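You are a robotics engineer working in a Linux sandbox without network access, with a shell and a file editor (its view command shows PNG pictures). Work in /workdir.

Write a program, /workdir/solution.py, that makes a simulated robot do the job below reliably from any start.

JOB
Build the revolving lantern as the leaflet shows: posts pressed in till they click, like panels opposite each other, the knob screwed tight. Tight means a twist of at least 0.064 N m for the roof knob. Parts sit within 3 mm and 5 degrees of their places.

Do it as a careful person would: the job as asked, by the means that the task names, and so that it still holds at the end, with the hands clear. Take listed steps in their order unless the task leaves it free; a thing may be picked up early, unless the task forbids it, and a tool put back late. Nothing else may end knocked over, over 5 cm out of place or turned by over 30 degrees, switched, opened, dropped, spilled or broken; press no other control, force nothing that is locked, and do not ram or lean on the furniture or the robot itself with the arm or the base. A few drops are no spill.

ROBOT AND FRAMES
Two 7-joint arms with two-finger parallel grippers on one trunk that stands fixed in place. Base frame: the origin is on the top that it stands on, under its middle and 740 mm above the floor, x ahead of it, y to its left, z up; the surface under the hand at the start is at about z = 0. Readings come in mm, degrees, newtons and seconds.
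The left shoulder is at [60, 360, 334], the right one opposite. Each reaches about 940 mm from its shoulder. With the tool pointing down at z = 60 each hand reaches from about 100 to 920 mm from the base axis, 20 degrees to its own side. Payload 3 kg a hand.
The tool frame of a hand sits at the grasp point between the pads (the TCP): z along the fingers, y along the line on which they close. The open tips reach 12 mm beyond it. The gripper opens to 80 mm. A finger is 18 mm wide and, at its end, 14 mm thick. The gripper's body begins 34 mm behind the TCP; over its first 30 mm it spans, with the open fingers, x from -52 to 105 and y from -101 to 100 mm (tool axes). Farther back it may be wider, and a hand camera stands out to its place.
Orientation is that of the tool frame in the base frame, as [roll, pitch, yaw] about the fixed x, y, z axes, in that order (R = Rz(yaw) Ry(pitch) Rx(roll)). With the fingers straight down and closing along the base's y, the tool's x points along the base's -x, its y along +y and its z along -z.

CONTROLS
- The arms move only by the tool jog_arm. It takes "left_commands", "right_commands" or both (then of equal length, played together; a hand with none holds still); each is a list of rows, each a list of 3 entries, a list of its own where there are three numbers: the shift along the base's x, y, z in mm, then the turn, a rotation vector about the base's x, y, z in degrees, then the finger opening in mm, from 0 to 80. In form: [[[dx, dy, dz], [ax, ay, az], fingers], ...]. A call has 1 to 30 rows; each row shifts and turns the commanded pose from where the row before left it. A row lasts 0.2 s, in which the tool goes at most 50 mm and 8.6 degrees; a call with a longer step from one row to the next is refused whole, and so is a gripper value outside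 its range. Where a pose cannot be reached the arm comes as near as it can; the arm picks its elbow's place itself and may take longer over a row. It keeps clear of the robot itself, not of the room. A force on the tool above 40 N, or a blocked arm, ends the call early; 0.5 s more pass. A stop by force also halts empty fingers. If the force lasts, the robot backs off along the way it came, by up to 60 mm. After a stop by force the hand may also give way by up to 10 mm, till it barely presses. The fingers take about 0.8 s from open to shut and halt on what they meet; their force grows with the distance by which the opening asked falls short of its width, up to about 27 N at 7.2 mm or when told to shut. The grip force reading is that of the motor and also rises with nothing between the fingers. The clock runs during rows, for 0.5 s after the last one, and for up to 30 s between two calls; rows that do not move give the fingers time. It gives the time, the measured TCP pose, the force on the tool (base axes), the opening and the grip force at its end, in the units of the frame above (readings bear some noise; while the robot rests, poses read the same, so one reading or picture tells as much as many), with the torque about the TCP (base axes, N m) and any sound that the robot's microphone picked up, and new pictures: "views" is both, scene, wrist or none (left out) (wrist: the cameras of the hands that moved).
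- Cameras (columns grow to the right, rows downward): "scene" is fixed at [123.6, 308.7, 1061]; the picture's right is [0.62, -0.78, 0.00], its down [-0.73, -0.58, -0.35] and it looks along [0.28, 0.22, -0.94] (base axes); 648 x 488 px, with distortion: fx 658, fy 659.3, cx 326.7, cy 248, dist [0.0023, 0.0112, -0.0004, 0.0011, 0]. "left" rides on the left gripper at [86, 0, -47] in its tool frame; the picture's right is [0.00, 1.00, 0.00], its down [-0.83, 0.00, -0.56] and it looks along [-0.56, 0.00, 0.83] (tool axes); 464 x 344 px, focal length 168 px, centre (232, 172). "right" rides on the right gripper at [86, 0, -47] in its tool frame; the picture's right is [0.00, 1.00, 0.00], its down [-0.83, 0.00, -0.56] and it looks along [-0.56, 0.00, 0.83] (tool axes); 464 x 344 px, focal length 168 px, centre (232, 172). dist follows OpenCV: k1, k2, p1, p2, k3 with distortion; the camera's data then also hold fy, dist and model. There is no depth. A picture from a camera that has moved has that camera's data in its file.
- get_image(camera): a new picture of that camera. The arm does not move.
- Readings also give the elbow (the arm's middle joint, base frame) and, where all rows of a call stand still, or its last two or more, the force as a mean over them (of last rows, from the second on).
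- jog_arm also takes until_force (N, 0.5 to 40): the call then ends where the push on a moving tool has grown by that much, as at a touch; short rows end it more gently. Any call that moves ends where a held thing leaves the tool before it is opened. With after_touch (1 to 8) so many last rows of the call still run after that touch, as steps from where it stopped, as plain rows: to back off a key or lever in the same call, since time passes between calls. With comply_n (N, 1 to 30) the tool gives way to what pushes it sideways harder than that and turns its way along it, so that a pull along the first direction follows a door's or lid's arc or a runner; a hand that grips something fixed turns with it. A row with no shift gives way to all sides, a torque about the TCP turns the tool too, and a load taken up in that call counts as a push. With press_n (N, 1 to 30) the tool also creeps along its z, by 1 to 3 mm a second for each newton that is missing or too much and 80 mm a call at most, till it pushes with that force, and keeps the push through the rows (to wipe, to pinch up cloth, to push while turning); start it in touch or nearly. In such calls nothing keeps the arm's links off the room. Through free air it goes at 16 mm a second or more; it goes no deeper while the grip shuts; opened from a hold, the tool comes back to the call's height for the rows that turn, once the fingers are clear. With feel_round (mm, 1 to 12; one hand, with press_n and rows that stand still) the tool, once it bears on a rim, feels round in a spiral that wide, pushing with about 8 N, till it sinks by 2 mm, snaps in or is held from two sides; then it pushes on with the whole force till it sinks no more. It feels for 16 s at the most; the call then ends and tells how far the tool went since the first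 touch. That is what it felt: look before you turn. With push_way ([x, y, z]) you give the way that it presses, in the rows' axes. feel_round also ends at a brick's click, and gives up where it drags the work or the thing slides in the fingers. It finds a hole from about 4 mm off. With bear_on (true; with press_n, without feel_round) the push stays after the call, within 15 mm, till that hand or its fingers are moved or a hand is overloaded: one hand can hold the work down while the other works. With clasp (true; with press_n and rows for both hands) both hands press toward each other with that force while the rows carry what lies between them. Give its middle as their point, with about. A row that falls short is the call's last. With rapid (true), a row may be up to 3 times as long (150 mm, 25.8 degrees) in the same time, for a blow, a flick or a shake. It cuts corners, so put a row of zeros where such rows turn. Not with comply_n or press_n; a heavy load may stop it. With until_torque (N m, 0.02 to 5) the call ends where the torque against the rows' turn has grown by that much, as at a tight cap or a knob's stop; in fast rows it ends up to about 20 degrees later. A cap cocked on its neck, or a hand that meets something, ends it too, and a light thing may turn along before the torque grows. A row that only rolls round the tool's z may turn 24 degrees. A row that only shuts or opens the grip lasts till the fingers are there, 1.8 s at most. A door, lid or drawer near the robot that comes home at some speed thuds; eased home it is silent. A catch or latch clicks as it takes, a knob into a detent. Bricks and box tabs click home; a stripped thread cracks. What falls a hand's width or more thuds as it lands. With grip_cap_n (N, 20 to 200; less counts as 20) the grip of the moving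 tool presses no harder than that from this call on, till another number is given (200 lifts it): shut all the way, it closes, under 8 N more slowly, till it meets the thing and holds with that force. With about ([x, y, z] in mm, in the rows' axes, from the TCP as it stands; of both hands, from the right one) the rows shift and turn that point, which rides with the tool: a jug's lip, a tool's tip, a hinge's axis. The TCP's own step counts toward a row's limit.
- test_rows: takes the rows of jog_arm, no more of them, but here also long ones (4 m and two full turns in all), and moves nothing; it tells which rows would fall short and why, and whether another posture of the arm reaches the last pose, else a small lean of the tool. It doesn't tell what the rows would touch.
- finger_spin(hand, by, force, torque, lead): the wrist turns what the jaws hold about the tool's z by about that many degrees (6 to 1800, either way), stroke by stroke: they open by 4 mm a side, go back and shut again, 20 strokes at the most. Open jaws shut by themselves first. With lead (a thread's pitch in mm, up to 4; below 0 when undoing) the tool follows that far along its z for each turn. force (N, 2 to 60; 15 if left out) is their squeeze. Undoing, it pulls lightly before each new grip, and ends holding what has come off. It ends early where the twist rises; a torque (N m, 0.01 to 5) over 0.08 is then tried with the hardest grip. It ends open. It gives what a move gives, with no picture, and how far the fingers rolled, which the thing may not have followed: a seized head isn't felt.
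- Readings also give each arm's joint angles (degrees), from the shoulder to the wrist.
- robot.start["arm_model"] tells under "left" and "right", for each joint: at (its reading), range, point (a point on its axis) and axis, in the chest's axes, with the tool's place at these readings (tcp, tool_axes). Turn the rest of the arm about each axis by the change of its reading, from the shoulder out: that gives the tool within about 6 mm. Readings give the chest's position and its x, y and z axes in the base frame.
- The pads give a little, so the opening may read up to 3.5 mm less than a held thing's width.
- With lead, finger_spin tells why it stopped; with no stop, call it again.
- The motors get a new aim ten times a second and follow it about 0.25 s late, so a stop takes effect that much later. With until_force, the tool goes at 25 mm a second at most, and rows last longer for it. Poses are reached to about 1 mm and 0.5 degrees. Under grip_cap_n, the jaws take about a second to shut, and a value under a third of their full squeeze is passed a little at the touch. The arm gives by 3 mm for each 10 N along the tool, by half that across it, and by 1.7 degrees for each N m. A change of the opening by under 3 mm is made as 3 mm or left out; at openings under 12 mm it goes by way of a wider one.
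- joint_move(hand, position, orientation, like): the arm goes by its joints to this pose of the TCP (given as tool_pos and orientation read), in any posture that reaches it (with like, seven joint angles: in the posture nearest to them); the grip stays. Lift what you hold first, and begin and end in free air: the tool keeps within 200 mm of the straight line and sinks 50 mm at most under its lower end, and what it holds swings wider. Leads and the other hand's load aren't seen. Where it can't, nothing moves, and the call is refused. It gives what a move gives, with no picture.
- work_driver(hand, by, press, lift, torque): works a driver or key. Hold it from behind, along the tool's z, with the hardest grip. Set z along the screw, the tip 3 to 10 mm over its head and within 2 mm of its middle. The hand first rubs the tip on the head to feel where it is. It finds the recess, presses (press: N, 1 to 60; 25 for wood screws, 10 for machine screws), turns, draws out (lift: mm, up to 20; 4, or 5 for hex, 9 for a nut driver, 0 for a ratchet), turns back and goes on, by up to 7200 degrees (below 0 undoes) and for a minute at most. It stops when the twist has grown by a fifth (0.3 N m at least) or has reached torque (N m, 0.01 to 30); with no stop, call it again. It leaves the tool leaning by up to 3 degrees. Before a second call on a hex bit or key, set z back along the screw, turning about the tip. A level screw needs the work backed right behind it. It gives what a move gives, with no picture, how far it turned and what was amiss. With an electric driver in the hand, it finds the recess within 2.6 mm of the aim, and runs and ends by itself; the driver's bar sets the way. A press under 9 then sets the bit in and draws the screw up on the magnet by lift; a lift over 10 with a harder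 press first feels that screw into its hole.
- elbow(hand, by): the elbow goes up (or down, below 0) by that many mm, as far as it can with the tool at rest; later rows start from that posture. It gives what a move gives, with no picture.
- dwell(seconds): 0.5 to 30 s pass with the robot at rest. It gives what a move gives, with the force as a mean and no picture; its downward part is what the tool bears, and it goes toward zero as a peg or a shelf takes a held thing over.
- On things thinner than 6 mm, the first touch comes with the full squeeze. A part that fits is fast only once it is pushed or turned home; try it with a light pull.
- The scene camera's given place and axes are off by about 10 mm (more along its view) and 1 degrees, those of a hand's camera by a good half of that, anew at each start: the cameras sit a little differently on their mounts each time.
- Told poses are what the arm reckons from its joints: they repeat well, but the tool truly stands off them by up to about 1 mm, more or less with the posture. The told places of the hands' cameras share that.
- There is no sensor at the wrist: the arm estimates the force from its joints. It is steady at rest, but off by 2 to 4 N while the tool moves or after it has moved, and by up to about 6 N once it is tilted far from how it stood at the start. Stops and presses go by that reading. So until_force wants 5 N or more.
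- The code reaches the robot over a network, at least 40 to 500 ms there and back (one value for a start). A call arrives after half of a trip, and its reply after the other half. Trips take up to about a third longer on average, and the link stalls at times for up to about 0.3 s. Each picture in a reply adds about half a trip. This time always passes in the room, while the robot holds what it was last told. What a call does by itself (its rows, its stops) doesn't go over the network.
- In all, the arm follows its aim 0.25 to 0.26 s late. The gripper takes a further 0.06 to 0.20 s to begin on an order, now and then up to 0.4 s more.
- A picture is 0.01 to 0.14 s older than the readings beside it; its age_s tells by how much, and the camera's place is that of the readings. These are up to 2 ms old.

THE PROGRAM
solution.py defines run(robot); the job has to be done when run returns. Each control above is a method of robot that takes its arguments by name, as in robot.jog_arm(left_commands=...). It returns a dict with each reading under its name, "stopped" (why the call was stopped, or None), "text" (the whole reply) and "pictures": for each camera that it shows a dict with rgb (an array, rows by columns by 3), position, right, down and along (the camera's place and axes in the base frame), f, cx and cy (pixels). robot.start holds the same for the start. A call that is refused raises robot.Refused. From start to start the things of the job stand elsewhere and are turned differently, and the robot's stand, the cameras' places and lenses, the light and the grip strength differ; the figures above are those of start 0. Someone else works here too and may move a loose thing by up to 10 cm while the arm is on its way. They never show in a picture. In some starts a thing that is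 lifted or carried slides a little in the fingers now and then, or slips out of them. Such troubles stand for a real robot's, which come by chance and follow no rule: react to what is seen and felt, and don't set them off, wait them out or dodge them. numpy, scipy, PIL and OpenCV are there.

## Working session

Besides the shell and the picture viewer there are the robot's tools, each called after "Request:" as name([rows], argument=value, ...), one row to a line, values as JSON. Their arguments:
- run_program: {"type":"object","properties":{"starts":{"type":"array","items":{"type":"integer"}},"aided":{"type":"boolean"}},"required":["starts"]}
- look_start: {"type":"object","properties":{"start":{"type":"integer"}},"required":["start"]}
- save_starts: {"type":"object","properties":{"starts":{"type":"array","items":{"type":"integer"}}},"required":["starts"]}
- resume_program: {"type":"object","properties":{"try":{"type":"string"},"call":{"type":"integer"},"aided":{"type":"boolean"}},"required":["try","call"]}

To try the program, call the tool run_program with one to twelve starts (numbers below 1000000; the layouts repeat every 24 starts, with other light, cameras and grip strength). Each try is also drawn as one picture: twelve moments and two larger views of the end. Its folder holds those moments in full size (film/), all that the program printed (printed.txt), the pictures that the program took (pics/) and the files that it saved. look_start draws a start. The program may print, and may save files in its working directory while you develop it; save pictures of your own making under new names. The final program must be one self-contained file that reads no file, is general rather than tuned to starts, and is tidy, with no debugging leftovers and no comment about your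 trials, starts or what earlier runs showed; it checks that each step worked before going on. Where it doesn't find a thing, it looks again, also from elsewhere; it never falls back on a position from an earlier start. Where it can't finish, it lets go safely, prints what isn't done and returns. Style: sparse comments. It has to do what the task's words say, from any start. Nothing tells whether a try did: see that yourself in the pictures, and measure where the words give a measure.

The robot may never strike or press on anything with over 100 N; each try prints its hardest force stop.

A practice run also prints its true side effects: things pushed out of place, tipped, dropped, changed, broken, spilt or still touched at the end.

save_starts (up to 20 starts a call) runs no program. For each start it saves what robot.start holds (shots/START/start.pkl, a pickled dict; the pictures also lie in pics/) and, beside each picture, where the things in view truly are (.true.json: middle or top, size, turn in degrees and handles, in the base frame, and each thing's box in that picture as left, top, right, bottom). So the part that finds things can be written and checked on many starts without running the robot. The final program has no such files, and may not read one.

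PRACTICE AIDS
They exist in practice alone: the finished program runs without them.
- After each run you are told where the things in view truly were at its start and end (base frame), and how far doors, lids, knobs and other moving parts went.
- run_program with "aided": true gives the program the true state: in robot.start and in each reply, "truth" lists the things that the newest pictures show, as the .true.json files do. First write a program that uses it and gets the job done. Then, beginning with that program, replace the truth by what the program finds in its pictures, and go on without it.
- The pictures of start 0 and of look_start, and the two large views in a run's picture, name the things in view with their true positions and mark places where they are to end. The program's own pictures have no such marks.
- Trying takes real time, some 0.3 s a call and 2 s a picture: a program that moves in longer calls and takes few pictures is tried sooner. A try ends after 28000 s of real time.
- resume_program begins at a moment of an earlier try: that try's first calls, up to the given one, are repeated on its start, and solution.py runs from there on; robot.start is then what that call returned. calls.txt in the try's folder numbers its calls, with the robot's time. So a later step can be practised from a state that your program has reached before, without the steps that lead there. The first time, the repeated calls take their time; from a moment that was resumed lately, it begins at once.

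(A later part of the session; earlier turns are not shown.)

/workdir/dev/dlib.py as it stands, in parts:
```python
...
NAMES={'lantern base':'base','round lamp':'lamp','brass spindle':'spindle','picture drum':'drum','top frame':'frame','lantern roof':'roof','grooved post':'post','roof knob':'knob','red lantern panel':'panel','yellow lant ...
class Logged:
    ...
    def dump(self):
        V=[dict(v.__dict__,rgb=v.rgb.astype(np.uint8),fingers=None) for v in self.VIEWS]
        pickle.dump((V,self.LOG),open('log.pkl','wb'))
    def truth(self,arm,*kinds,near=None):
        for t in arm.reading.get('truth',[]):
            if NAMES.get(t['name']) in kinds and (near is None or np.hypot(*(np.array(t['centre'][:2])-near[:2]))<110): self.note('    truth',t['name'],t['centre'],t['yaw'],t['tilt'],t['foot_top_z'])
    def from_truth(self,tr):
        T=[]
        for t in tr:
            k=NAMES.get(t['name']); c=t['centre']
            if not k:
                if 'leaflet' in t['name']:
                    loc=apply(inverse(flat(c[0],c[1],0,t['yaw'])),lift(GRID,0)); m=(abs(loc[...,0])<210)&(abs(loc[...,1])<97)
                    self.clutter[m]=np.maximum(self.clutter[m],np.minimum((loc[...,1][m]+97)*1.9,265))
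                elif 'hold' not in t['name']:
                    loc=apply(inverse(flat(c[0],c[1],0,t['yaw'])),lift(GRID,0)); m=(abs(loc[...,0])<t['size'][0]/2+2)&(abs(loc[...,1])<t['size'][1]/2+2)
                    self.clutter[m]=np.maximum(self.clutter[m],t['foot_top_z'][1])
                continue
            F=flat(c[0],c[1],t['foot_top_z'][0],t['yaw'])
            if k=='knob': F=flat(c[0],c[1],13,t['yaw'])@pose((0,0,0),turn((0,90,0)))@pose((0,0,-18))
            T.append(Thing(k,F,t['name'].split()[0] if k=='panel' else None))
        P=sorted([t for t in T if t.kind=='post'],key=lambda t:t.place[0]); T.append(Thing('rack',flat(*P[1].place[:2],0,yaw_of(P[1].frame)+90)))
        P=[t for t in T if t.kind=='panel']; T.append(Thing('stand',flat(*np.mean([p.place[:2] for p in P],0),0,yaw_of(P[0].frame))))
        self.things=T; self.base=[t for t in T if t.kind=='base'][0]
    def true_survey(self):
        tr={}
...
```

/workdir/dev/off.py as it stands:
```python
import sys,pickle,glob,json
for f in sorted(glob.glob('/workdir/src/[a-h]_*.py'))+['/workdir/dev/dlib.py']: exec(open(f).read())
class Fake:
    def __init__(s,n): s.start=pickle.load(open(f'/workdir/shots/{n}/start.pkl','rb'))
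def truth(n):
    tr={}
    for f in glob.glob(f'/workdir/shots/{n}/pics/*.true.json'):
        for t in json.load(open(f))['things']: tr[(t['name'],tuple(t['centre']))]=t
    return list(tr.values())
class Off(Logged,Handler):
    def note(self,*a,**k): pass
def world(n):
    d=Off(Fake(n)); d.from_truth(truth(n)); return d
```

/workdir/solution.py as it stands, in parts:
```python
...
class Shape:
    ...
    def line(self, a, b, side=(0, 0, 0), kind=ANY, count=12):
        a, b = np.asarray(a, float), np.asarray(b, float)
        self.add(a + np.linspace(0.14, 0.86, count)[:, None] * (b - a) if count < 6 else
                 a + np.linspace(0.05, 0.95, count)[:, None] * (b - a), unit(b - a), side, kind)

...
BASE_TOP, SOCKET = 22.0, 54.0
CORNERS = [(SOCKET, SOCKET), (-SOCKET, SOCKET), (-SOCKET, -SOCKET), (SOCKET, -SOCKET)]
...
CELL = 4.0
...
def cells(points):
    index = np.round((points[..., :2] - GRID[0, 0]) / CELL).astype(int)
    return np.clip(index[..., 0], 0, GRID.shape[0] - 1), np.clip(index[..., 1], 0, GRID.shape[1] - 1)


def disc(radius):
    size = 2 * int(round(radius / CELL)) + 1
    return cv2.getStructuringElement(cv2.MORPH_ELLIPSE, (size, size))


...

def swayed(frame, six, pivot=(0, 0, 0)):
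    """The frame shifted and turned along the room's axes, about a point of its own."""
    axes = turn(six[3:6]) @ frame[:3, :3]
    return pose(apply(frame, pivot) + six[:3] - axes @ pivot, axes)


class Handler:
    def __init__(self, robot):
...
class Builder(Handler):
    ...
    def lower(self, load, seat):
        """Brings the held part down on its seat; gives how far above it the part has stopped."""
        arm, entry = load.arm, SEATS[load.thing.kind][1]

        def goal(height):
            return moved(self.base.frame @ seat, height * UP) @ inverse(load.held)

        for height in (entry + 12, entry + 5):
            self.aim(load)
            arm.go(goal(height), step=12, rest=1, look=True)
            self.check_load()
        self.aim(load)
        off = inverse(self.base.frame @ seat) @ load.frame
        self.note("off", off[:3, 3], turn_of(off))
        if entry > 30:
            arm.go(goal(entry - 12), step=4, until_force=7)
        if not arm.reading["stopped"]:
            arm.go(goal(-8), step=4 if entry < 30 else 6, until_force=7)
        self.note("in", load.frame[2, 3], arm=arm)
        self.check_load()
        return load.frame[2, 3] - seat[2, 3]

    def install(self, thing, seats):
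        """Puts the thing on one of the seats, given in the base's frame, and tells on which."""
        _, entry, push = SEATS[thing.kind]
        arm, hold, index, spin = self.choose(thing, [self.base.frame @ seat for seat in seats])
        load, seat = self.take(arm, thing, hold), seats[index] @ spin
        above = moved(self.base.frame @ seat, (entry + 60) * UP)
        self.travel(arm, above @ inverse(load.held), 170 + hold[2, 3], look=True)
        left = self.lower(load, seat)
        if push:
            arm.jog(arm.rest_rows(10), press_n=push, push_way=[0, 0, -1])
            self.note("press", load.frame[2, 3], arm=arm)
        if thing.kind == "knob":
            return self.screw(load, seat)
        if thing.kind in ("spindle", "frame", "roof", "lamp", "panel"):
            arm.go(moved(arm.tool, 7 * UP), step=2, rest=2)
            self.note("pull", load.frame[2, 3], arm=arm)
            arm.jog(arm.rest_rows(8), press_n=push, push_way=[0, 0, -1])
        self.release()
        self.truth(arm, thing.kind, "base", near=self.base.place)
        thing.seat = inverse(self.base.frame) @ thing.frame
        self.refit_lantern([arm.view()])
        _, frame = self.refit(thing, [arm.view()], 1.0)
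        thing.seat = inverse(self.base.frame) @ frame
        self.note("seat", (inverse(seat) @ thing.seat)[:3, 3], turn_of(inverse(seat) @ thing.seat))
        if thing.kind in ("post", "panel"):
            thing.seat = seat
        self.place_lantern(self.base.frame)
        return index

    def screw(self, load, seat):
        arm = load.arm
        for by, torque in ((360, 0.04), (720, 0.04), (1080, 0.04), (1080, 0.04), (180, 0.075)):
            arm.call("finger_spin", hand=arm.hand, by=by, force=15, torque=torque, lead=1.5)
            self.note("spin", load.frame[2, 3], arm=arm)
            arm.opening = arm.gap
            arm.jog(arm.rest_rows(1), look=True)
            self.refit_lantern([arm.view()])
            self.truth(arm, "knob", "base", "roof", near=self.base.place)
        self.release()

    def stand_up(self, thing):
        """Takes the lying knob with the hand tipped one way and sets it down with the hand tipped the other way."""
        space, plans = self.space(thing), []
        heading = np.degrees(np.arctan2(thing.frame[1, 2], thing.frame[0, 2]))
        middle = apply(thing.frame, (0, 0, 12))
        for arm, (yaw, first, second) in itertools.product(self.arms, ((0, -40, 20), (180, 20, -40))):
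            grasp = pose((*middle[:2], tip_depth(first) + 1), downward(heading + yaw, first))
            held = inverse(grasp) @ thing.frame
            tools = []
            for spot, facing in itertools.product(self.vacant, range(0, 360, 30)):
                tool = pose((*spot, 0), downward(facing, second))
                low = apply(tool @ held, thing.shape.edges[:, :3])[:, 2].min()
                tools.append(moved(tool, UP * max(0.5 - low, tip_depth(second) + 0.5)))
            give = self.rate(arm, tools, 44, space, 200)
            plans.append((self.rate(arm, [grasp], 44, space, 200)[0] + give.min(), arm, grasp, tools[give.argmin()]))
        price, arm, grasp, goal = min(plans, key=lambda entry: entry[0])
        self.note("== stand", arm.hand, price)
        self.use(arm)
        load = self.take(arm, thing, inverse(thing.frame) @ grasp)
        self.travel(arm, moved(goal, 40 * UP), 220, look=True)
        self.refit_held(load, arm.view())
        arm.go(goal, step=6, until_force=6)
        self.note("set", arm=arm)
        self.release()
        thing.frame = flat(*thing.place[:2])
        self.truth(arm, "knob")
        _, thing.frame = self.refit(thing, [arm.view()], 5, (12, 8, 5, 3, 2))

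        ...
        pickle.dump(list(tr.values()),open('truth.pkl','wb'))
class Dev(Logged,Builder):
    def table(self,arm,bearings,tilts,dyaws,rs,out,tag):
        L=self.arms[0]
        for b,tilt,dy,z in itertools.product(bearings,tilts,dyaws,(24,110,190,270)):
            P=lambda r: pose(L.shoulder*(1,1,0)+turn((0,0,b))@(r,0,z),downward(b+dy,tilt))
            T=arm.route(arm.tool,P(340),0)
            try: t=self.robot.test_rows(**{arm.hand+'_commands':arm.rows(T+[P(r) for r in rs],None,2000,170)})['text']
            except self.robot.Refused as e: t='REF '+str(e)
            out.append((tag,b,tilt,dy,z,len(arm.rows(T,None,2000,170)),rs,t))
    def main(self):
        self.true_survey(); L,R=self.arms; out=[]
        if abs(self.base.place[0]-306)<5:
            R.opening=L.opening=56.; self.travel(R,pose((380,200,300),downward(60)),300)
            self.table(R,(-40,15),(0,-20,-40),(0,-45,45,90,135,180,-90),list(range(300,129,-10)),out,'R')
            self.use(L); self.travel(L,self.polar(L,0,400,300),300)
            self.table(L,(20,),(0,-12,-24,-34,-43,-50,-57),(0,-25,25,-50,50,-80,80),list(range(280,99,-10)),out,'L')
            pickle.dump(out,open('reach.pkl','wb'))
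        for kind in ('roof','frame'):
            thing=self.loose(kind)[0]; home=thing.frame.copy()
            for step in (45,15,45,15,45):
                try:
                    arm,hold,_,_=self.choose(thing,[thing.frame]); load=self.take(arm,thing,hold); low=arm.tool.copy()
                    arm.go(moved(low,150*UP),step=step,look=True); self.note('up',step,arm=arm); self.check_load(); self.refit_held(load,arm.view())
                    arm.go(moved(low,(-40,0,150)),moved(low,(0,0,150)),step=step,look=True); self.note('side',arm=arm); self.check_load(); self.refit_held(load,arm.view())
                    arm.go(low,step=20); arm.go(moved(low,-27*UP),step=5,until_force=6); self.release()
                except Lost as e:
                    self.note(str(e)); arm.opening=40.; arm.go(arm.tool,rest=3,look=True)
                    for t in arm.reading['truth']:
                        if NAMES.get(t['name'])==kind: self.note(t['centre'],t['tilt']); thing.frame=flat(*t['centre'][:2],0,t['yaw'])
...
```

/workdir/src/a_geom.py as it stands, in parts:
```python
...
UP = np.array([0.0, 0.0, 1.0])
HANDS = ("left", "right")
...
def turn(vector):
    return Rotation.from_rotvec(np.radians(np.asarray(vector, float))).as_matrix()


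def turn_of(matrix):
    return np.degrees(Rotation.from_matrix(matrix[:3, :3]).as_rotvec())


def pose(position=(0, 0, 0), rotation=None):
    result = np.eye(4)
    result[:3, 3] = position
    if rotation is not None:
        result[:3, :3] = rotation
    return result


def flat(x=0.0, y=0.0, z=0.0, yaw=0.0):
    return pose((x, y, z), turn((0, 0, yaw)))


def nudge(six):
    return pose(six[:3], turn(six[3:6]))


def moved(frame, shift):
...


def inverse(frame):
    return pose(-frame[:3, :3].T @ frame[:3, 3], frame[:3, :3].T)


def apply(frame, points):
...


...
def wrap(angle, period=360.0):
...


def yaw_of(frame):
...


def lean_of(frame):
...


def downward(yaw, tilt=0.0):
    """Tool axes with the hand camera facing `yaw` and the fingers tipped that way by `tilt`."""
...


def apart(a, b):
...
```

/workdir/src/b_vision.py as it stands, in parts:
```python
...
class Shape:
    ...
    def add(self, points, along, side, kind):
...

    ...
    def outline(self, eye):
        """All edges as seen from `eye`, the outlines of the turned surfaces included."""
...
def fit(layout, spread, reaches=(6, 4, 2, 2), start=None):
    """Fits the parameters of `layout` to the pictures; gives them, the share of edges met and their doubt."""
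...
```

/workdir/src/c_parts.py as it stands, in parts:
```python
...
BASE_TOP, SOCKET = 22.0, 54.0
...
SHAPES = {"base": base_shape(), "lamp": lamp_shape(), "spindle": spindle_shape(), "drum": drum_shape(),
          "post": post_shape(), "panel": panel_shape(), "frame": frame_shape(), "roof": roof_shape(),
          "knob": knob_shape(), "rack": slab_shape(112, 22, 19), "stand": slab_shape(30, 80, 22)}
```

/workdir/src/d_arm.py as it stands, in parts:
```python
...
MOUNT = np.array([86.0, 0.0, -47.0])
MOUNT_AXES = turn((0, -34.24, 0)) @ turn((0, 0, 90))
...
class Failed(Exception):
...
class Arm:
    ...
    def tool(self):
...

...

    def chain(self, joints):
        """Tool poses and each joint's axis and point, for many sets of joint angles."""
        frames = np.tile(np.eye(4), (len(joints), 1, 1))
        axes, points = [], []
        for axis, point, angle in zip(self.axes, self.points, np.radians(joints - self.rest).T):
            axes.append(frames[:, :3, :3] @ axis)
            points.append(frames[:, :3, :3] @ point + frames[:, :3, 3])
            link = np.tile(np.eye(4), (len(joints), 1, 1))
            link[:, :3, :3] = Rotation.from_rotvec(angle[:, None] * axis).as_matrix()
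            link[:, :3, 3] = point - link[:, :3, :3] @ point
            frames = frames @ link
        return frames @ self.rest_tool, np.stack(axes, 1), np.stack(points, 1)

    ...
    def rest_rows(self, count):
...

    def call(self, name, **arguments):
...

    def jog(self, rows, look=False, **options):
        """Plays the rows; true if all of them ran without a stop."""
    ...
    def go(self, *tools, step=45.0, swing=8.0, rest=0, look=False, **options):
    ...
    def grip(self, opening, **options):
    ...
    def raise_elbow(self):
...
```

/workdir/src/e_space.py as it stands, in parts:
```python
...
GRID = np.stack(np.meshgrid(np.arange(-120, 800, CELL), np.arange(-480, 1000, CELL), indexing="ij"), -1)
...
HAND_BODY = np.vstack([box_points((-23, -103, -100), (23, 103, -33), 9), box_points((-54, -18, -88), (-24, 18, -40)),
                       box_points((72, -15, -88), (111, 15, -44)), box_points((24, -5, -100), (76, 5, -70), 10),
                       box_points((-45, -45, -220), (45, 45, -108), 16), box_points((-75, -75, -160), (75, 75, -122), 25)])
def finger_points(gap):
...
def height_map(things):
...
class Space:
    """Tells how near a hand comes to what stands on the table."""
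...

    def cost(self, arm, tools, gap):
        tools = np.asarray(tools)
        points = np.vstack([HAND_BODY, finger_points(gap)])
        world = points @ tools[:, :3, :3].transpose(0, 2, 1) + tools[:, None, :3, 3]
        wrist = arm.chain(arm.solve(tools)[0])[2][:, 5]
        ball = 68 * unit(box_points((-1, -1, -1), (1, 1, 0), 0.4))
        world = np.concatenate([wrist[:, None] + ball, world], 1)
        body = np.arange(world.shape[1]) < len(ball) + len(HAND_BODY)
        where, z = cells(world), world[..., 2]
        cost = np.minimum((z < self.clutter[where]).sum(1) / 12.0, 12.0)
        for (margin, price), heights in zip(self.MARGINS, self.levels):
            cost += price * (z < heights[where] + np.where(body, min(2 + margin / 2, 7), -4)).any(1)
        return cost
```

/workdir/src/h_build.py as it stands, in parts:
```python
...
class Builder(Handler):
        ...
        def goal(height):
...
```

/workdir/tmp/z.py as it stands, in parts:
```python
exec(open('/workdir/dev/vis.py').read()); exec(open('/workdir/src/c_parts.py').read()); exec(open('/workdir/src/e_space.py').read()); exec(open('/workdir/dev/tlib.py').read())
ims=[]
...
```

```bash
cd /workdir; cat > src/g_handle.py <<'E'


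# ---------------------------------------------------------------- handling

class Load:
    """A thing in the fingers, with its frame in the tool's."""

    def __init__(self, arm, thing, held):
        self.arm, self.thing, self.gap = arm, thing, arm.gap
        self.held = self.origin = held

    @property
    def frame(self):
        return self.arm.tool @ self.held


class Lost(Failed):
    def __init__(self, thing, how):
        super().__init__("the %s %s" % (thing.kind, how))
        self.thing = thing


# Grasp point in the part's frame, its width there, the opening to come with, tilts, and the yaws that look alike.
ROUND, SQUARE = np.arange(0, 360, 10), np.arange(0, 360, 90)
GRIPS = {"lamp": ((0, 0, 21), 36, 54, (0, -12, 12, -24, -34, -43, -50), ROUND),
         "spindle": ((0, 0, 101), 4, 24, (0, -12, 12, -24, -34, -44), ROUND),
         "drum": ((0, 0, 43), 56, 76, (0, -12, 12, -24), ROUND),
         "post": ((0, 0, 114), 18, 36, (0, -10, 10, -20, -35), SQUARE),
         "panel": ((0, 0, 101), 3, 20, (0, -10, 10, -20), (0, 180)),
         "frame": ((0, 54, 12.3), 28, 48, (0, -10, 10, -20, -32), SQUARE),
         "roof": ((0, 0, 57), 22, 42, (0, -10, 10, -20), SQUARE),
         "knob": ((0, 0, 14), 26, 44, (0, -12, 12), ROUND)}


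def tip_depth(tilt):
    return 12 * np.cos(np.radians(tilt)) + 9 * abs(np.sin(np.radians(tilt)))


def grasps(kind):
    """Tool poses in the part's frame, each with its price."""
    point, _, _, tilts, _ = GRIPS[kind]
    yaws = {"frame": (0, 180), "roof": (0, 15, -15, 30, -30)}.get(kind, (0,))
    for tilt, yaw in itertools.product(tilts[:1] if kind == "knob" else tilts, yaws):
        shift = (tip_depth(tilt) - 12) * UP if kind in ("lamp", "frame", "roof") else np.zeros(3)
        if kind == "lamp" and tilt < -40:
            shift[0] = 3.0
        yield pose(point + shift, downward(yaw, tilt)), abs(tilt) / 12 + abs(wrap(yaw, 180)) / 30


def raised(tool, rise, slant):
    """The pose `rise` further up a way that starts straight and then leans by `slant`."""
    return moved(tool, rise * UP + np.clip(rise - 18, 0, 90) * slant)


class Handler:
    def __init__(self, robot):
        self.robot = robot
        self.arms = [Arm(robot, hand) for hand in HANDS]
        self.things, self.base, self.active, self.load = [], None, None, None
        self.clutter = np.zeros(GRID.shape[:2], np.float32)

    def note(self, *words, **data):
        pass

    def space(self, *without):
        return Space(height_map([(t.shape, t.frame) for t in self.things if t not in without]), self.clutter)

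    def around(self, position, *without, radius=260):
        return [(t.shape, t.frame) for t in self.things
                if t not in without and np.linalg.norm(t.place[:2] - position[:2]) < radius]

    def polar(self, arm, bearing, radius, z, tilt=0.0):
        return pose(arm.shoulder * (1, 1, 0) + turn((0, 0, bearing)) @ (radius, 0, z), downward(bearing, tilt))

    def travel(self, arm, goal, height=260.0, look=False):
        route = arm.route(arm.tool, goal, height)
        arm.go(*route[:-1] if len(route) > 1 and route[-1][2, 3] < route[-2][2, 3] - 1 else route)
        self.check_load()
        arm.raise_elbow()
        self.settle(arm, goal, look)

    def settle(self, arm, goal, look=False, step=35.0):
        for _ in range(3):
            arm.go(goal, step=step, rest=1, look=look)
            self.check_load()
            if apart(arm.tool, goal) < 3:
                return
            if arm.reading["stopped"]:
                break
        self.note("short", arm=arm)
        raise Failed("the %s hand could not get to %s" % (arm.hand, goal[:3, 3].round()))

    def park(self, arm):
        self.travel(arm, self.polar(arm, 155 if arm.hand == "left" else -60, 480, 360, -30), 360)

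    def use(self, arm):
        if self.active not in (None, arm):
            self.park(self.active)
        self.active = arm

    def rate(self, arm, tools, gap, space, top, carried=None):
        """The price of coming down to each tool pose from the height `top`, and the slant of the best way."""
        tools = np.array(tools)
        own = arm.strain(tools)
        fair = np.flatnonzero(own < 20)
        prices, slants = own + 80.0, np.zeros((len(tools), 3))
        if not len(fair):
            return prices, slants
        cost = np.zeros(len(tools))
        cost[fair] = space.cost(arm, tools[fair], gap)
        bearing, radius = self.arms[0].bearing(tools[:, :3, 3])
        for side in (None, 0, 65, -65):
            which = fair if side is None else fair[(radius[fair] < 290) & (cost[fair] < 50) & (carried is not None)]
            if not len(which):
                break
            angle = np.radians(bearing[which] + (side or 0))
            slant = np.column_stack([np.cos(angle), np.sin(angle), 0 * angle]) * (0.0 if side is None else 0.9)
            rises = (45, 100, 200) if side is None else (18, 45, 75, 108, 200)
            way = np.array([raised(tools[k], np.clip(top - tools[k, 2, 3], 0, rise), lean)
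                            for rise in rises for k, lean in zip(which, slant)])
            strain = np.maximum(own[which], arm.strain(way).reshape(len(rises), -1).max(0))
            price = strain + 60 * (strain >= 20) + cost[which]
            if side is not None:
                passing = space.cost(arm, way, gap, carried).reshape(len(rises), -1).max(0)
                price += 0.8 + np.maximum(passing - cost[which], 0)
            better = price < prices[which]
            prices[which[better]], slants[which[better]] = price[better], slant[better]
        return prices, slants

    def calibrate(self, arm):
        """Finds how the hand camera sits on its mount, from three close looks at the base."""
        base, space, views = self.base, self.space(), []
        bearing = arm.bearing(base.place)[0]
        arm.opening = 80.0
        for side in (-80, 30, 140):
            options = list(itertools.product((0, -20, 20, -40, 40), (0, -12, -24, 12, -36), (165, 200, 240)))
            tools = []
            for offset, tilt, distance in options:
                axes = downward(bearing + arm.sense * (side + offset), tilt)
                tools.append(pose(apply(base.frame, (0, 0, BASE_TOP)) - axes @ (distance * MOUNT_AXES[:, 2] + MOUNT), axes))
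            price = self.rate(arm, tools, 80, space, 200)[0] + np.abs(np.add(options, (0, 6, -165))) @ (1 / 40, 1 / 30, 1 / 50)
            for k in np.argsort(price)[:25]:
                if price[k] < 20 and arm.reaches(arm.route(arm.tool, tools[k], 200)):
                    self.travel(arm, tools[k], 200, look=True)
                    views.append(arm.view())
                    break
        others = self.around(base.place, base)

        def layout(x):
            frame = swayed(base.frame, np.array([x[6], x[7], 0, 0, 0, x[8]]))
            return [(view, view.told @ nudge(x[:6]), base.shape, frame, others) for view in views]

        x, share, _ = fit(layout, (8, 8, 8, 1, 1, 1, 8, 8, 4), (20, 14, 10, 6, 4, 2, 2))
        self.note("lens", arm.hand, x, share, entries=layout(x))
        if share < 0.6 or len(views) < 2:
            raise Failed("the %s camera could not be set by the base" % arm.hand)
        arm.lens, base.frame = x[:6], layout(x)[0][3]

    def refit(self, thing, views, shift=3.0, reaches=(6, 4, 2, 2), frame=None):
        """The share of the thing's edges that the views show near where it was, and its frame there."""
        frame = thing.frame if frame is None else frame
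        x, share, layout = refine(thing.kind, frame, views, self.around(frame[:3, 3], thing), shift, reaches)
        self.note("refit", thing.kind, x, share, entries=layout(x))
        return share, layout(x)[0][3]

    def refit_lantern(self, views, shift=2.0, reaches=(5, 3, 2, 2)):
        held = [self.load.thing] if self.load else []
        parts = [self.base] + [t for t in self.things if t.seat is not None and t not in held
                               and t.kind in ("post", "panel", "frame", "roof")]
        others = self.around(self.base.place, *parts, *held) + [(t.shape, self.load.frame) for t in held]
        hiders = [others + [(t.shape, t.frame) for t in parts if t is not part] for part in parts]

        def layout(x):
            frame = swayed(self.base.frame, x)
            return [(view, view.camera, part.shape, frame if part is self.base else frame @ part.seat, hider)
                    for view in views for part, hider in zip(parts, hiders)]

        x, share, doubt = fit(layout, (shift, shift, 0.5, 0.05, 0.05, shift), reaches)
        self.note("lantern", x, share, entries=layout(x))
        return share, swayed(self.base.frame, x)

    def place_lantern(self, frame):
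        self.base.frame = flat(*frame[:3, 3], yaw_of(frame))
        for part in self.things:
            if part.seat is not None:
                part.frame = self.base.frame @ part.seat

    def refit_held(self, load, view):
        """Measures how the thing lies in the fingers; gives the share of its edges that were met."""
        thing = load.thing
        others = self.around(view.tool[:3, 3], thing)
        spin = 2.0 if thing.kind == "roof" else 0.4
        swing = 0.3 if thing.kind in ("post", "panel", "spindle") else 0.8

        def layout(x, origin):
            return [(view, view.camera, thing.shape, view.tool @ nudge(x) @ origin, others)]

        def attempt(origin, spread):
            x, share, _ = fit(lambda x: layout(x, origin), spread, (4, 3, 2, 2))
            return share, x, origin

        share, x, origin = attempt(load.origin, (0.7, 0.3, 0.7, swing, 1.0, spin))
        if 0 < share < FAIR[thing.kind] or abs(x[2]) > 1.5 or abs(x[4]) > 2.5:
            down = -view.tool[2, :3] * (1, 0, 1)
            tries = [attempt(nudge([*(slide * down), 0, pitch, 0]) @ load.origin, (2, 0.3, 2, 2 * swing, 2, spin))
                     for slide, pitch in itertools.product((0, 3, 6, 10, 14, 18, -4), (0, -5, 5))]
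            best = max(tries, key=lambda entry: entry[0])
            if best[0] > max(share + 0.04, FAIR[thing.kind] - 0.12):
                share, x, origin = best
                self.note("SLID", (nudge(x) @ origin @ inverse(load.origin))[:3, 3], turn_of(nudge(x) @ origin @ inverse(load.origin)))
                load.origin = nudge(x) @ origin
        self.note("held", thing.kind, x, share, entries=layout(x, origin))
        if share > FAIR[thing.kind] - 0.15:
            load.held = nudge(x) @ origin
        return share

    def plan(self, thing, seats):
        """Ways to take the thing and bring it to one of the frames `seats`, the cheapest first."""
        _, width, opening, _, alike = GRIPS[thing.kind]
        space, plans = self.space(thing), []
        for arm, (grasp, price) in itertools.product(self.arms, grasps(thing.kind)):
            holds = [flat(yaw=yaw) @ grasp for yaw in alike]
            top = 170 + grasp[2, 3]
            carried = apply(inverse(grasp), thing.shape.outline(np.array([500.0, 0, 0]))[::3, :3])
            take, slants = self.rate(arm, [thing.frame @ hold for hold in holds], opening, space, top, carried)
            if take.min() > 60:
                continue
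            give, _ = self.rate(arm, [seat @ hold for seat in seats for hold in holds], width + 12, space, top)
            for i, j in itertools.product(np.argsort(take)[:3], np.argsort(give)[:2]):
                spin = holds[j % len(holds)] @ inverse(holds[i])
                total = price + take[i] + give[j] + 0.2 * (arm is not self.active)
                plans.append((total, arm, holds[i], slants[i], j // len(holds), spin))
        return sorted(plans, key=lambda entry: entry[0])

    def feasible(self, arm, grasp, slant, goal, top):
        """Asks the robot whether it reaches all the way down to the grasp and on to the goal."""
        self.use(arm)
        way = [raised(grasp, rise, slant) for rise in (max(top - grasp[2, 3], 130), 108, 55, 18)]
        return arm.reaches(arm.route(arm.tool, way[0], 200) + way[1:] + [grasp] + way[::-1] + arm.route(way[0], goal, top))

    def choose(self, thing, seats):
        for price, arm, hold, slant, index, spin in self.plan(thing, seats)[:70]:
            if price > 55:
                break
            if self.feasible(arm, thing.frame @ hold, slant, seats[index] @ spin @ hold, 170 + hold[2, 3]):
                self.note("==", thing.kind, arm.hand, price, "tilt", 180 - lean_of(hold), slant[:2], index)
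                return arm, hold, slant, index, spin
            self.note("  no", arm.hand, price, 180 - lean_of(hold), arm.refusal)
        raise Failed("no way to bring the %s to its place" % thing.kind)

    def take(self, arm, thing, hold, slant, top, opening=None):
        """Comes down on the thing with two looks at it, grips it and lifts the hand to the height `top`."""
        arm.opening = float(opening or GRIPS[thing.kind][2])
        views, planned = [], thing.frame
        self.travel(arm, raised(thing.frame @ hold, max(top - (thing.frame @ hold)[2, 3], 130), slant), 200)
        for rise, reaches in ((108, (8, 5, 3, 2)), (55, (5, 3, 2, 2))):
            self.settle(arm, raised(thing.frame @ hold, rise, slant), look=True)
            views.append(arm.view())
            share, frame = self.refit(thing, views, reaches=reaches)
            if share < FAIR[thing.kind] - 0.15 or apart(frame, planned) > 12:
                arm.go(raised(thing.frame @ hold, 108, slant), raised(thing.frame @ hold, 170, slant))
                raise Lost(thing, "is not where it was")
            thing.frame = frame
        grasp = thing.frame @ hold
        arm.go(raised(grasp, 26, slant), step=15)
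        arm.go(raised(grasp, 18, slant), grasp, step=9, rest=1, until_force=9)
        self.note("down", (inverse(grasp) @ arm.tool)[:3, 3], arm=arm)
        held = inverse(arm.tool) @ thing.frame
        arm.grip(GRIPS[thing.kind][1] - 5 if thing.kind == "drum" else 0)
        self.note("shut", arm=arm)
        held[1, 3] -= apply(held, hold[:3, 3])[1]
        self.load, grasp = Load(arm, thing, held), arm.tool
        try:
            self.check_load()
            arm.go(raised(grasp, 18, slant), raised(grasp, 26, slant), step=6)
            self.check_load()
            arm.go(raised(grasp, 108, slant), raised(grasp, max(top - grasp[2, 3], 109), slant), step=30)
            self.check_load()
        except Lost:
            arm.opening = float(GRIPS[thing.kind][2])
            rises = [rise for rise in (18, 108, 170) if rise > arm.tool[2, 3] - grasp[2, 3]]
            arm.go(arm.tool, *[raised(grasp, rise, slant) for rise in rises], step=30)
            raise
        return self.load

    def check_load(self):
        load = self.load
        if load and load.arm.gap < max(1.2, min(load.gap - 2.5, 0.7 * load.gap) if load.thing.kind != "drum" else load.gap - 1.5):
            self.load = None
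            self.note("LOST", load.thing.kind, arm=load.arm)
            load.thing.frame = flat(*load.frame[:2, 3])
            raise Lost(load.thing, "is not in the fingers")

    def release(self, rise=60.0):
        load, self.load = self.load, None
        arm, load.thing.frame = load.arm, load.frame
        arm.grip(load.gap + 14)
        arm.go(moved(arm.tool, rise * UP), step=15, look=True)
E
cat >> src/c_parts.py <<'E'

# The share of its edges that a picture shows of a thing whose place is right.
FAIR = {"base": 0.7, "lamp": 0.7, "spindle": 0.7, "drum": 0.62, "post": 0.68, "panel": 0.68, "frame": 0.7,
        "roof": 0.62, "knob": 0.62}


class Thing:
    def __init__(self, kind, frame, colour=None):
        self.kind, self.frame, self.colour = kind, frame, colour
        self.shape = SHAPES[kind]
        self.seat = None

    @property
    def place(self):
        return self.frame[:3, 3]


def refine(kind, frame, views, others, shift, reaches):
    """Fits a thing that rests near `frame` to the views."""
    lean = 1.5 if kind in ("post", "panel", "spindle") else 0.05
    pivot = (0, 0, 14) if kind == "knob" else (0, 0, 0)

    def layout(x):
        return [(view, view.camera, SHAPES[kind], swayed(frame, x, pivot), others) for view in views]

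    x, share, _ = fit(layout, (shift, shift, 0.5, lean, lean, 10.0 if kind == "knob" else max(shift, 1)), reaches)
    return x, share, layout
E
python3 - <<'E'
s=open('src/a_geom.py').read()
s=s.replace('''def inverse(frame):''','''def swayed(frame, six, pivot=(0, 0, 0)):
    """The frame shifted and turned along the room's axes, about a point of its own."""
    axes = turn(six[3:6]) @ frame[:3, :3]
    return pose(apply(frame, pivot) + six[:3] - axes @ pivot, axes)


def inverse(frame):''')
open('src/a_geom.py','w').write(s)
s=open('src/e_space.py').read()
s=s.replace('''    def cost(self, arm, tools, gap):
        tools = np.asarray(tools)
        points = np.vstack([HAND_BODY, finger_points(gap)])
''','''    def cost(self, arm, tools, gap, carried=np.zeros((0, 3))):
        tools = np.asarray(tools)
        points = np.vstack([HAND_BODY, finger_points(gap), carried])
''')
open('src/e_space.py','w').write(s)
E
cat > tmp/p2.py <<'E'
exec(open('/workdir/dev/off.py').read())
for n in map(int,sys.argv[1:]):
    d=world(n); o=[]
    for k,z in (('lamp',14),('spindle',20)):
        t=[t for t in d.things if t.kind==k][0]; t0=time.time()
        P=d.plan(t,[d.base.frame@flat(z=z)]); o.append(k+' '+' '.join('%s%.0f/%d%s'%(p[1].hand[0],p[0],round(180-lean_of(p[2])),'s'*int(p[3].any())) for p in P[::3][:6])+' (%.0fs)'%(time.time()-t0))
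    print(n,' | '.join(o),flush=True)
E
(python3 tmp/p2.py 2 3 4 5 6 8 10 > tmp/o1 & python3 tmp/p2.py 13 16 17 18 20 22 23 > tmp/o2; wait; cat tmp/o1 tmp/o2)
```

```text
2 lamp l5/43 l5/34s l5/34 l5/43s l7/24s l7/24s (1s) | spindle r3/0 r3/0 r4/12 r9/12 l17/44s l71/44 (1s)
3 lamp l7/43s l7/43s l73/50s l73/50s (1s) | spindle r5/0 r5/0 r9/12 r9/12 r9/12 r71/12 (1s)
4 lamp l8/43s l8/43s l10/34s l12/43s r74/12 r75/12 (1s) | spindle r2/0 r2/0 r7/12 r7/12 r9/12 l12/44 (1s)
5 lamp l7/43s l7/34s l8/43 l8/34s l75/50s l75/50s (1s) | spindle r1/0 r1/0 r3/12 r4/12 r4/12 r5/12 (2s)
6 lamp l6/34s l7/43s l7/34s l7/24s r10/12 r10/12 (1s) | spindle r1/0 r1/0 r5/12 r5/12 r6/12 r9/12 (1s)
8 lamp l13/24s l73/24 (0s) | spindle l4/0 l5/0 l6/12 l6/12 l7/12 l9/12 (1s)
10 lamp r3/12 r4/12 l5/43 r5/0 l5/34s l5/34s (1s) | spindle r11/12 r11/12 r70/12 l72/44 (1s)
13 lamp l6/43s l6/43s l10/34s l10/34s l73/50s l73/50s (1s) | spindle r2/12 r2/12 r2/12 r2/12 r2/24 r2/24 (2s)
16 lamp l6/43s l6/43s l7/34s l8/34s l73/50s l73/50s (1s) | spindle r4/0 r4/0 r9/12 r9/12 (1s)
17 lamp r2/0 r2/0 r2/12 r3/12 r3/12 r3/12 (1s) | spindle r1/0 r1/0 r7/12 r7/12 r9/12 l12/44 (1s)
18 lamp l6/43s l6/43s l7/34s r7/12 l8/34s l8/34s (1s) | spindle r2/0 r2/0 r2/12 r2/12 r2/12 r2/12 (2s)
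20 lamp r3/12 r4/12 r7/0 r8/0 l13/24s r14/24 (1s) | spindle r9/12 r9/12 l14/44 r69/12 (1s)
22 lamp r4/12 r4/12 l5/43 l6/43s l6/43 l6/12s (1s) | spindle r11/12 r11/12 l14/44 l14/34 r15/34s r71/12 (1s)
23 lamp r2/12 r2/12 r4/0 r4/0 r5/12 l5/43s (1s) | spindle r1/12 r1/12 r1/12 r2/12 l2/0 l2/0 (1s)
```

```bash
cd /workdir; cat > src/h_build.py <<'E'


# ---------------------------------------------------------------- building

# Height over its seat from which a part can strike, how far short of the seat it counts as in, and the push to send it home.
FITS = {"lamp": (8, 4, 8), "spindle": (16, 6, 22), "drum": (67, 6, 0), "post": (13, 6, 0), "panel": (110, 5, 6),
        "frame": (14, 3, 10), "roof": (16, 3.5, 10), "knob": (11, 12, 0)}


class Builder(Handler):
    def loose(self, kind, colour=None):
        return [t for t in self.things if t.kind == kind and t.seat is None and colour in (None, t.colour)]

    def fitted(self, kind):
        return [t for t in self.things if t.kind == kind and t.seat is not None]

    def clearance(self, *without):
        """For each cell of the table between the kit's parts, the distance to the nearest thing."""
        heights = height_map([(t.shape, t.frame) for t in self.things if t not in without])
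        free = (np.maximum(heights, self.clutter) < 4).astype(np.uint8)
        return cv2.distanceTransform(free, cv2.DIST_L2, 5) * CELL * self.area

    def aim(self, load):
        view = load.arm.view()
        self.refit_held(load, view)
        share, frame = self.refit_lantern([view])
        self.place_lantern(frame)

    def lower(self, load, seat, offset):
        """Brings the held part down on its seat; gives how far above it the part has stopped."""
        arm, entry = load.arm, FITS[load.thing.kind][0]

        def goal(height):
            return moved(self.base.frame @ seat, height * UP + offset) @ inverse(load.held)

        for height in (entry + 12, entry + 5):
            self.aim(load)
            self.settle(arm, goal(height), look=True, step=12)
        self.aim(load)
        off = inverse(self.base.frame @ seat) @ load.frame
        self.note("off", off[:3, 3], turn_of(off))
        heights = (entry - 14, 22, -6) if entry > 30 else (-6,)
        for height, step in zip(heights, (4, 8, 4)):
            if not arm.go(goal(height), step=step, until_force=7):
                break
        self.note("in", load.frame[2, 3], arm=arm)
        self.check_load()
        return load.frame[2, 3] - seat[2, 3]

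    def press(self, arm, force):
        """Pushes down with that force and eases off again."""
        before = arm.tool
        arm.jog(arm.rest_rows(8), press_n=force, push_way=[0, 0, -1])
        self.note("press", self.load.frame[2, 3], arm=arm)
        heard, low = arm.heard, arm.tool
        back = (before - low)[:3, 3] * (0.7, 0.7, 0) + 0.3 * (force - 3) * UP
        arm.go(moved(low, back), step=4, rest=1)
        self.note("eased", self.load.frame[2, 3], arm=arm)
        return heard or arm.heard

    def insert(self, load, seat):
        arm, kind = load.arm, load.thing.kind
        entry, within, push = FITS[kind]
        for attempt, offset in enumerate(((0, 0), (0, 0), (1.2, 0), (-1.2, 0), (0, 1.2), (0, -1.2))):
            left = self.lower(load, seat, arm.tool[:3, :2] @ offset * (1, 1, 0))
            clicked = arm.heard
            if within < left < entry + 4 and attempt and kind not in ("drum", "spindle"):
                arm.jog(arm.rest_rows(4), press_n=9, push_way=[0, 0, -1], feel_round=3)
                self.note("felt", load.frame[2, 3], arm=arm)
                clicked, left = arm.heard, load.frame[2, 3] - seat[2, 3]
            if left < within:
                break
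            self.note("MISS", kind, left)
            arm.go(moved(arm.tool, (max(entry - left, 0) + 16) * UP), step=6, look=True)
            self.check_load()
        else:
            raise Failed("the %s does not go into its place" % kind)
        if push:
            self.press(arm, push)
        if kind == "post":
            for force in (16, 24, 30):
                if clicked:
                    break
                clicked = self.press(arm, force)
            self.note("clicked", clicked)

    def install(self, thing, seats):
        """Puts the thing on one of the seats, given in the base's frame, and tells on which."""
        for _ in range(6):
            try:
                if thing.kind == "knob":
                    self.stand_up(thing)
                arm, hold, slant, index, spin = self.choose(thing, [self.base.frame @ seat for seat in seats])
                seat, top = seats[index] @ spin, 170 + hold[2, 3]
                load = self.take(arm, thing, hold, slant, top)
                above = moved(self.base.frame @ seat, (FITS[thing.kind][0] + 55) * UP)
                self.travel(arm, above @ inverse(load.held), top, look=True)
                self.insert(load, seat)
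                break
            except Lost as lost:
                self.find(lost.thing)
        else:
            raise Failed("the %s kept getting away" % thing.kind)
        if thing.kind == "knob":
            return self.screw(load, seat)
        if thing.kind == "post" and not self.fitted("post"):
            self.make_room(load)
        self.release()
        self.truth(arm, thing.kind, "base", near=self.base.place)
        thing.seat = seat
        self.place_lantern(self.base.frame)
        view = arm.view()
        self.place_lantern(self.refit_lantern([view])[1])
        share, frame = self.refit(thing, [view], 0.5 if thing.kind == "spindle" else 1.0)
        off = inverse(thing.frame) @ frame
        self.note("seat", thing.kind, share, off[:3, 3], turn_of(off))
        if thing.kind in ("lamp", "spindle", "roof"):
            thing.seat = inverse(self.base.frame) @ frame
            self.place_lantern(self.base.frame)
        return index

    def make_room(self, load):
        """Slides the lantern by its first post away from the left shoulder, where no hand could finish it."""
        arm, place = load.arm, self.base.place[:2]
        if self.arms[0].bearing(place)[1] > 335:
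            return
        free = self.clearance(self.base, *[t for t in self.things if t.seat is not None], load.thing)
        tall = cv2.distanceTransform((self.clutter < 90).astype(np.uint8), cv2.DIST_L2, 5) * CELL
        spots = GRID[free > 106]
        way = place + np.linspace(0.25, 1, 8)[:, None, None] * (spots - place)
        spots = spots[free[cells(way)].min(0) > min(102, free[cells(place)] - 3)]
        if not len(spots):
            return
        worth = (np.minimum(self.arms[0].bearing(spots)[1], 390) - 0.25 * np.linalg.norm(spots - place, axis=1)
                 + np.minimum(tall[cells(spots)], 150))
        start = arm.tool
        arm.go(moved(start, np.append(spots[worth.argmax()] - place, 0)), step=8, rest=1, until_force=16)
        self.note("dragged", spots[worth.argmax()], arm=arm)
        self.place_lantern(arm.tool @ inverse(start) @ self.base.frame)

    def screw(self, load, seat):
        arm = load.arm
        for by, torque in ((360, 0.04), (720, 0.04), (1080, 0.04), (1080, 0.04), (180, 0.075)):
            arm.call("finger_spin", hand=arm.hand, by=by, force=15, torque=torque, lead=1.5)
            self.note("spin", load.frame[2, 3], arm=arm)
            arm.opening = arm.gap
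            arm.jog(arm.rest_rows(1), look=True)
            self.refit_lantern([arm.view()])
            self.truth(arm, "knob", "base", "roof", near=self.base.place)
        self.release()

    def turnings(self, thing):
        """Plans to take the lying knob and set it down in the open, upright if the hand can tip that far."""
        space, free = self.space(thing), self.clearance(thing)
        heading = np.degrees(np.arctan2(thing.frame[1, 2], thing.frame[0, 2]))
        ways = [(0, -40, 22), (0, -46, 22), (0, -34, 22), (180, 22, -40)]
        ways += [(yaw, tilt, tilt) for yaw in range(0, 360, 18) for tilt in (0, -24, -36, -46)]
        plans = []
        for arm in self.arms:
            radius = arm.bearing(GRID)[1]
            worth = np.minimum(free, 150) - 0.3 * np.abs(radius - 480) - 0.5 * np.maximum(300 - self.arms[0].bearing(GRID)[1], 0)
            spot = GRID.reshape(-1, 2)[np.where(free > 50, worth, -1e4).argmax()]
            grasps = [pose((*apply(thing.frame, (0, 0, 12 if yaw % 180 < 30 or yaw % 180 > 150 else 17))[:2],
                            max(tip_depth(first) + 1, 0.9 * abs(first) - 22)), downward(heading + yaw, first))
                      for yaw, first, _ in ways]
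            take, slants = self.rate(arm, grasps, 56, space, 190, np.zeros((0, 3)))
            for k in np.flatnonzero(take < 40):
                yaw, first, second = ways[k]
                tools = [pose((*spot, 0), downward(facing, second)) for facing in range(0, 360, 30)]
                low = apply(tools[0] @ inverse(grasps[k]) @ thing.frame, thing.shape.edges[:, :3])[:, 2].min()
                tools = [moved(tool, UP * max(0.5 - low, tip_depth(second) + 0.5)) for tool in tools]
                give = self.rate(arm, tools, 44, space, 190)[0]
                extra = 12 + abs(wrap(yaw, 90)) / 6 + 2 * (abs(wrap(yaw, 180)) > 45) if first == second else 0.3 * abs(abs(first - second) - 62)
                plans.append((take[k] + give.min() + extra, arm, grasps[k], slants[k], tools[give.argmin()], 44 if extra < 12 else 56))
        return sorted(plans, key=lambda entry: entry[0])

    def stand_up(self, thing):
        for _ in range(5):
            if lean_of(thing.frame) < 20:
                return
            for price, arm, grasp, slant, goal, opening in self.turnings(thing)[:50]:
                if price < 60 and self.feasible(arm, grasp, slant, goal, 190):
                    break
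            else:
                raise Failed("no way to stand the knob up")
            self.note("== stand", arm.hand, price, 180 - lean_of(grasp), 180 - lean_of(goal), slant)
            self.take(arm, thing, inverse(thing.frame) @ grasp, slant, 190, opening)
            self.travel(arm, moved(goal, 25 * UP), 190)
            arm.go(moved(goal, -UP), step=6, until_force=6)
            self.note("set", arm=arm)
            self.release()
            self.find(thing)
        raise Failed("the knob would not stand")

    def build(self):
        self.install(self.loose("lamp")[0], [flat(z=14)])
        self.install(self.loose("spindle")[0], [flat(*self.fitted("lamp")[0].seat[:2, 3], 20)])
        tip = apply(self.fitted("spindle")[0].seat, (0, 0, 102))
        self.install(self.loose("drum")[0], [flat(*tip[:2], 58)])
        seats = [flat(*corner, 9) for corner in CORNERS]
        for post in self.loose("post"):
            seats.pop(self.install(post, seats))
        sides = [flat(yaw=yaw) @ flat(0, SOCKET, BASE_TOP) for yaw in SQUARE]
        first, second = self.loose("panel", "red")
        index = self.install(first, sides)
        self.install(second, [sides[index - 2]])
        sides = [sides[index - 1], sides[index - 3]]
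        for panel in self.loose("panel", "yellow"):
            sides.pop(self.install(panel, sides))
        self.install(self.loose("frame")[0], [flat(z=132)])
        self.install(self.loose("roof")[0], [flat(z=130)])
        self.install(self.loose("knob")[0], [self.fitted("roof")[0].seat @ flat(z=61)])
E
python3 - <<'E'
s=open('/workdir/src/d_arm.py').read()
s=s.replace('''    def chain(self, joints):''','''    @property
    def heard(self):
        return any(word in line for line in self.reading["text"].split("\\n") if line.startswith("heard")
                   for word in ("snap", "click"))

    def chain(self, joints):''')
open('/workdir/src/d_arm.py','w').write(s)
s=open('/workdir/dev/dlib.py').read()
s=s.replace("self.things=T; self.base=[t for t in T if t.kind=='base'][0]","""self.things=T; self.base=[t for t in T if t.kind=='base'][0]
        self.area=np.zeros(GRID.shape[:2],np.uint8); cv2.fillConvexPoly(self.area,cv2.convexHull(np.array([cells(t.place)[::-1] for t in T],np.int32)),1); self.area=cv2.dilate(self.area,disc(30))""")
s+='''
    def true_find(self,thing):
        arm=self.active; arm.opening=60.; b,r=arm.bearing(thing.place)
        self.travel(arm,self.polar(arm,b,max(r,330),250,-30),250,look=True)
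        C=[t for t in arm.reading['truth'] if NAMES.get(t['name'])==thing.kind and (thing.colour or '') in t['name'] and not any(o is not thing and o.kind==thing.kind and np.hypot(*(o.place[:2]-t['centre'][:2]))<12 for o in self.things)]
        if not C: raise Failed('not seen '+thing.kind)
        t=min(C,key=lambda t:np.hypot(*(thing.place[:2]-t['centre'][:2]))); c=t['centre']; self.note('FOUND',thing.kind,c,t['yaw'],t['tilt'],t['foot_top_z'],'was',thing.place)
        thing.frame=flat(c[0],c[1],t['foot_top_z'][0],t['yaw'])
        if thing.kind=='knob' and t['foot_top_z'][1]<31: thing.frame=flat(c[0],c[1],13,t['yaw'])@pose((0,0,0),turn((0,90,0)))@pose((0,0,-18))
        elif t['tilt']>15: raise Failed('fallen '+thing.kind)
'''
open('/workdir/dev/dlib.py','w').write(s)
E
cat > dev/e9.py <<'E'
class Dev(Logged,Builder):
    find=Logged.true_find
def run(robot):
    d=Dev(robot)
    try: d.true_survey(); d.build()
    except Exception: d.note('EXC',traceback.format_exc()[-400:])
    d.dump()
E
cat src/[a-h]_*.py dev/dlib.py dev/e9.py > solution.py; cat > tmp/p3.py <<'E'
exec(open('/workdir/dev/off.py').read().replace('Logged,Handler','Logged,Builder'))
for n in map(int,sys.argv[1:]):
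    d=world(n); d.things=[t for t in d.things if t.kind in('base','knob','rack','stand')]
    K=[t for t in d.things if t.kind=='knob']
    if not K: continue
    t0=time.time(); P=d.turnings(K[0]); print(n,K[0].place.round(),' '.join('%s%.0f/%d>%d%s'%(p[1].hand[0],p[0],round(180-lean_of(p[2])),round(180-lean_of(p[4])),'s'*int(p[3].any())) for p in P[:4]),P[0][4][:2,3],'%.0fs'%(time.time()-t0),flush=True)
E
(python3 tmp/p3.py 0 1 2 3 4 5 6 7 9 10 11 > tmp/o1 & python3 tmp/p3.py 12 13 14 15 16 17 18 19 20 21 22 23 > tmp/o2; wait; cat tmp/o1 tmp/o2)
```

```text
0 [277. 744.  13.] l7/22>40 l7/40>22 l9/34>22 l9/46>22 [532. 448.] 2s
1 [343. 191.  13.] r1/40>22 r3/34>22 r3/46>22 r4/22>40 [140.  72.] 3s
2 [473. 262.  13.] l12/40>22 r12/40>22 r12/22>40 r12/24>24 [396.  84.] 3s
3 [327. 437.  13.] r12/24>24 l12/24>24 l15/0>0s l15/0>0s [340. 188.] 1s
4 [393. 195.  13.] r2/22>40 l5/46>22 r6/46>22 l8/40>22 [404.  84.] 3s
5 [259. 480.  13.] l12/36>36 l13/46>46 l14/24>24s l14/46>46 [404. 132.] 1s
6 [265. 438.  13.] l0/40>22 l2/46>22 l2/34>22 l12/46>46 [432. 100.] 2s
7 [177. 419.  13.] l18/46>46 l19/46>46s l21/46>46s l24/36>36s [380. -92.] 0s
9 [199. 381.  13.] l2/40>22s l3/46>22s l5/34>22s l13/46>46s [408.  28.] 1s
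10 [122. 152.  13.] r1/40>22 l1/40>22 r2/34>22 l2/46>22 [104. 116.] 3s
11 [245. 411.  13.] l13/46>46s r14/46>46 l14/46>46 l14/36>36s [428.  52.] 1s
12 [129. 641.  13.] l1/40>22 l1/22>40 l2/46>22 l3/34>22 [520. 404.] 2s
13 [217. 429.  13.] l13/46>46s l14/36>36s l16/46>46 l16/46>46s [400.  20.] 1s
14 [494. 531.  13.] l0/40>22 l2/34>22 l2/46>22 l12/0>0 [524. 484.] 2s
15 [166. 614.  13.] l14/24>24 l14/36>36 l14/46>46 l16/0>0s [512. 424.] 2s
16 [ 92. 181.  13.] l12/46>46 l13/36>36s l15/46>46 l16/46>46 [432.  68.] 1s
17 [500. 239.  13.] r11/22>40 l12/40>22 r12/40>22 l14/0>0 [404.  88.] 4s
18 [216. 337.  13.] l20/46>46s l20/46>46s r21/46>46 l22/36>36s [408.  64.] 0s
19 [153. 514.  13.] l13/46>46s l14/36>36s l15/46>46s l16/46>46 [468. 208.] 1s
20 [510. 347.  13.] l14/0>0 l14/0>0 l17/0>0 l17/24>24 [376.  88.] 2s
21 [143. 258.  13.] l18/46>46s l20/46>46 l21/46>46s l21/36>36s [372.  -4.] 0s
22 [208. 325.  13.] r0/22>40 l1/40>22s l3/46>22 r3/40>22 [320.  44.] 1s
23 [257. 122.  13.] r0/40>22 l1/40>22 r2/34>22 r3/46>22 [408.  -8.] 4s
```

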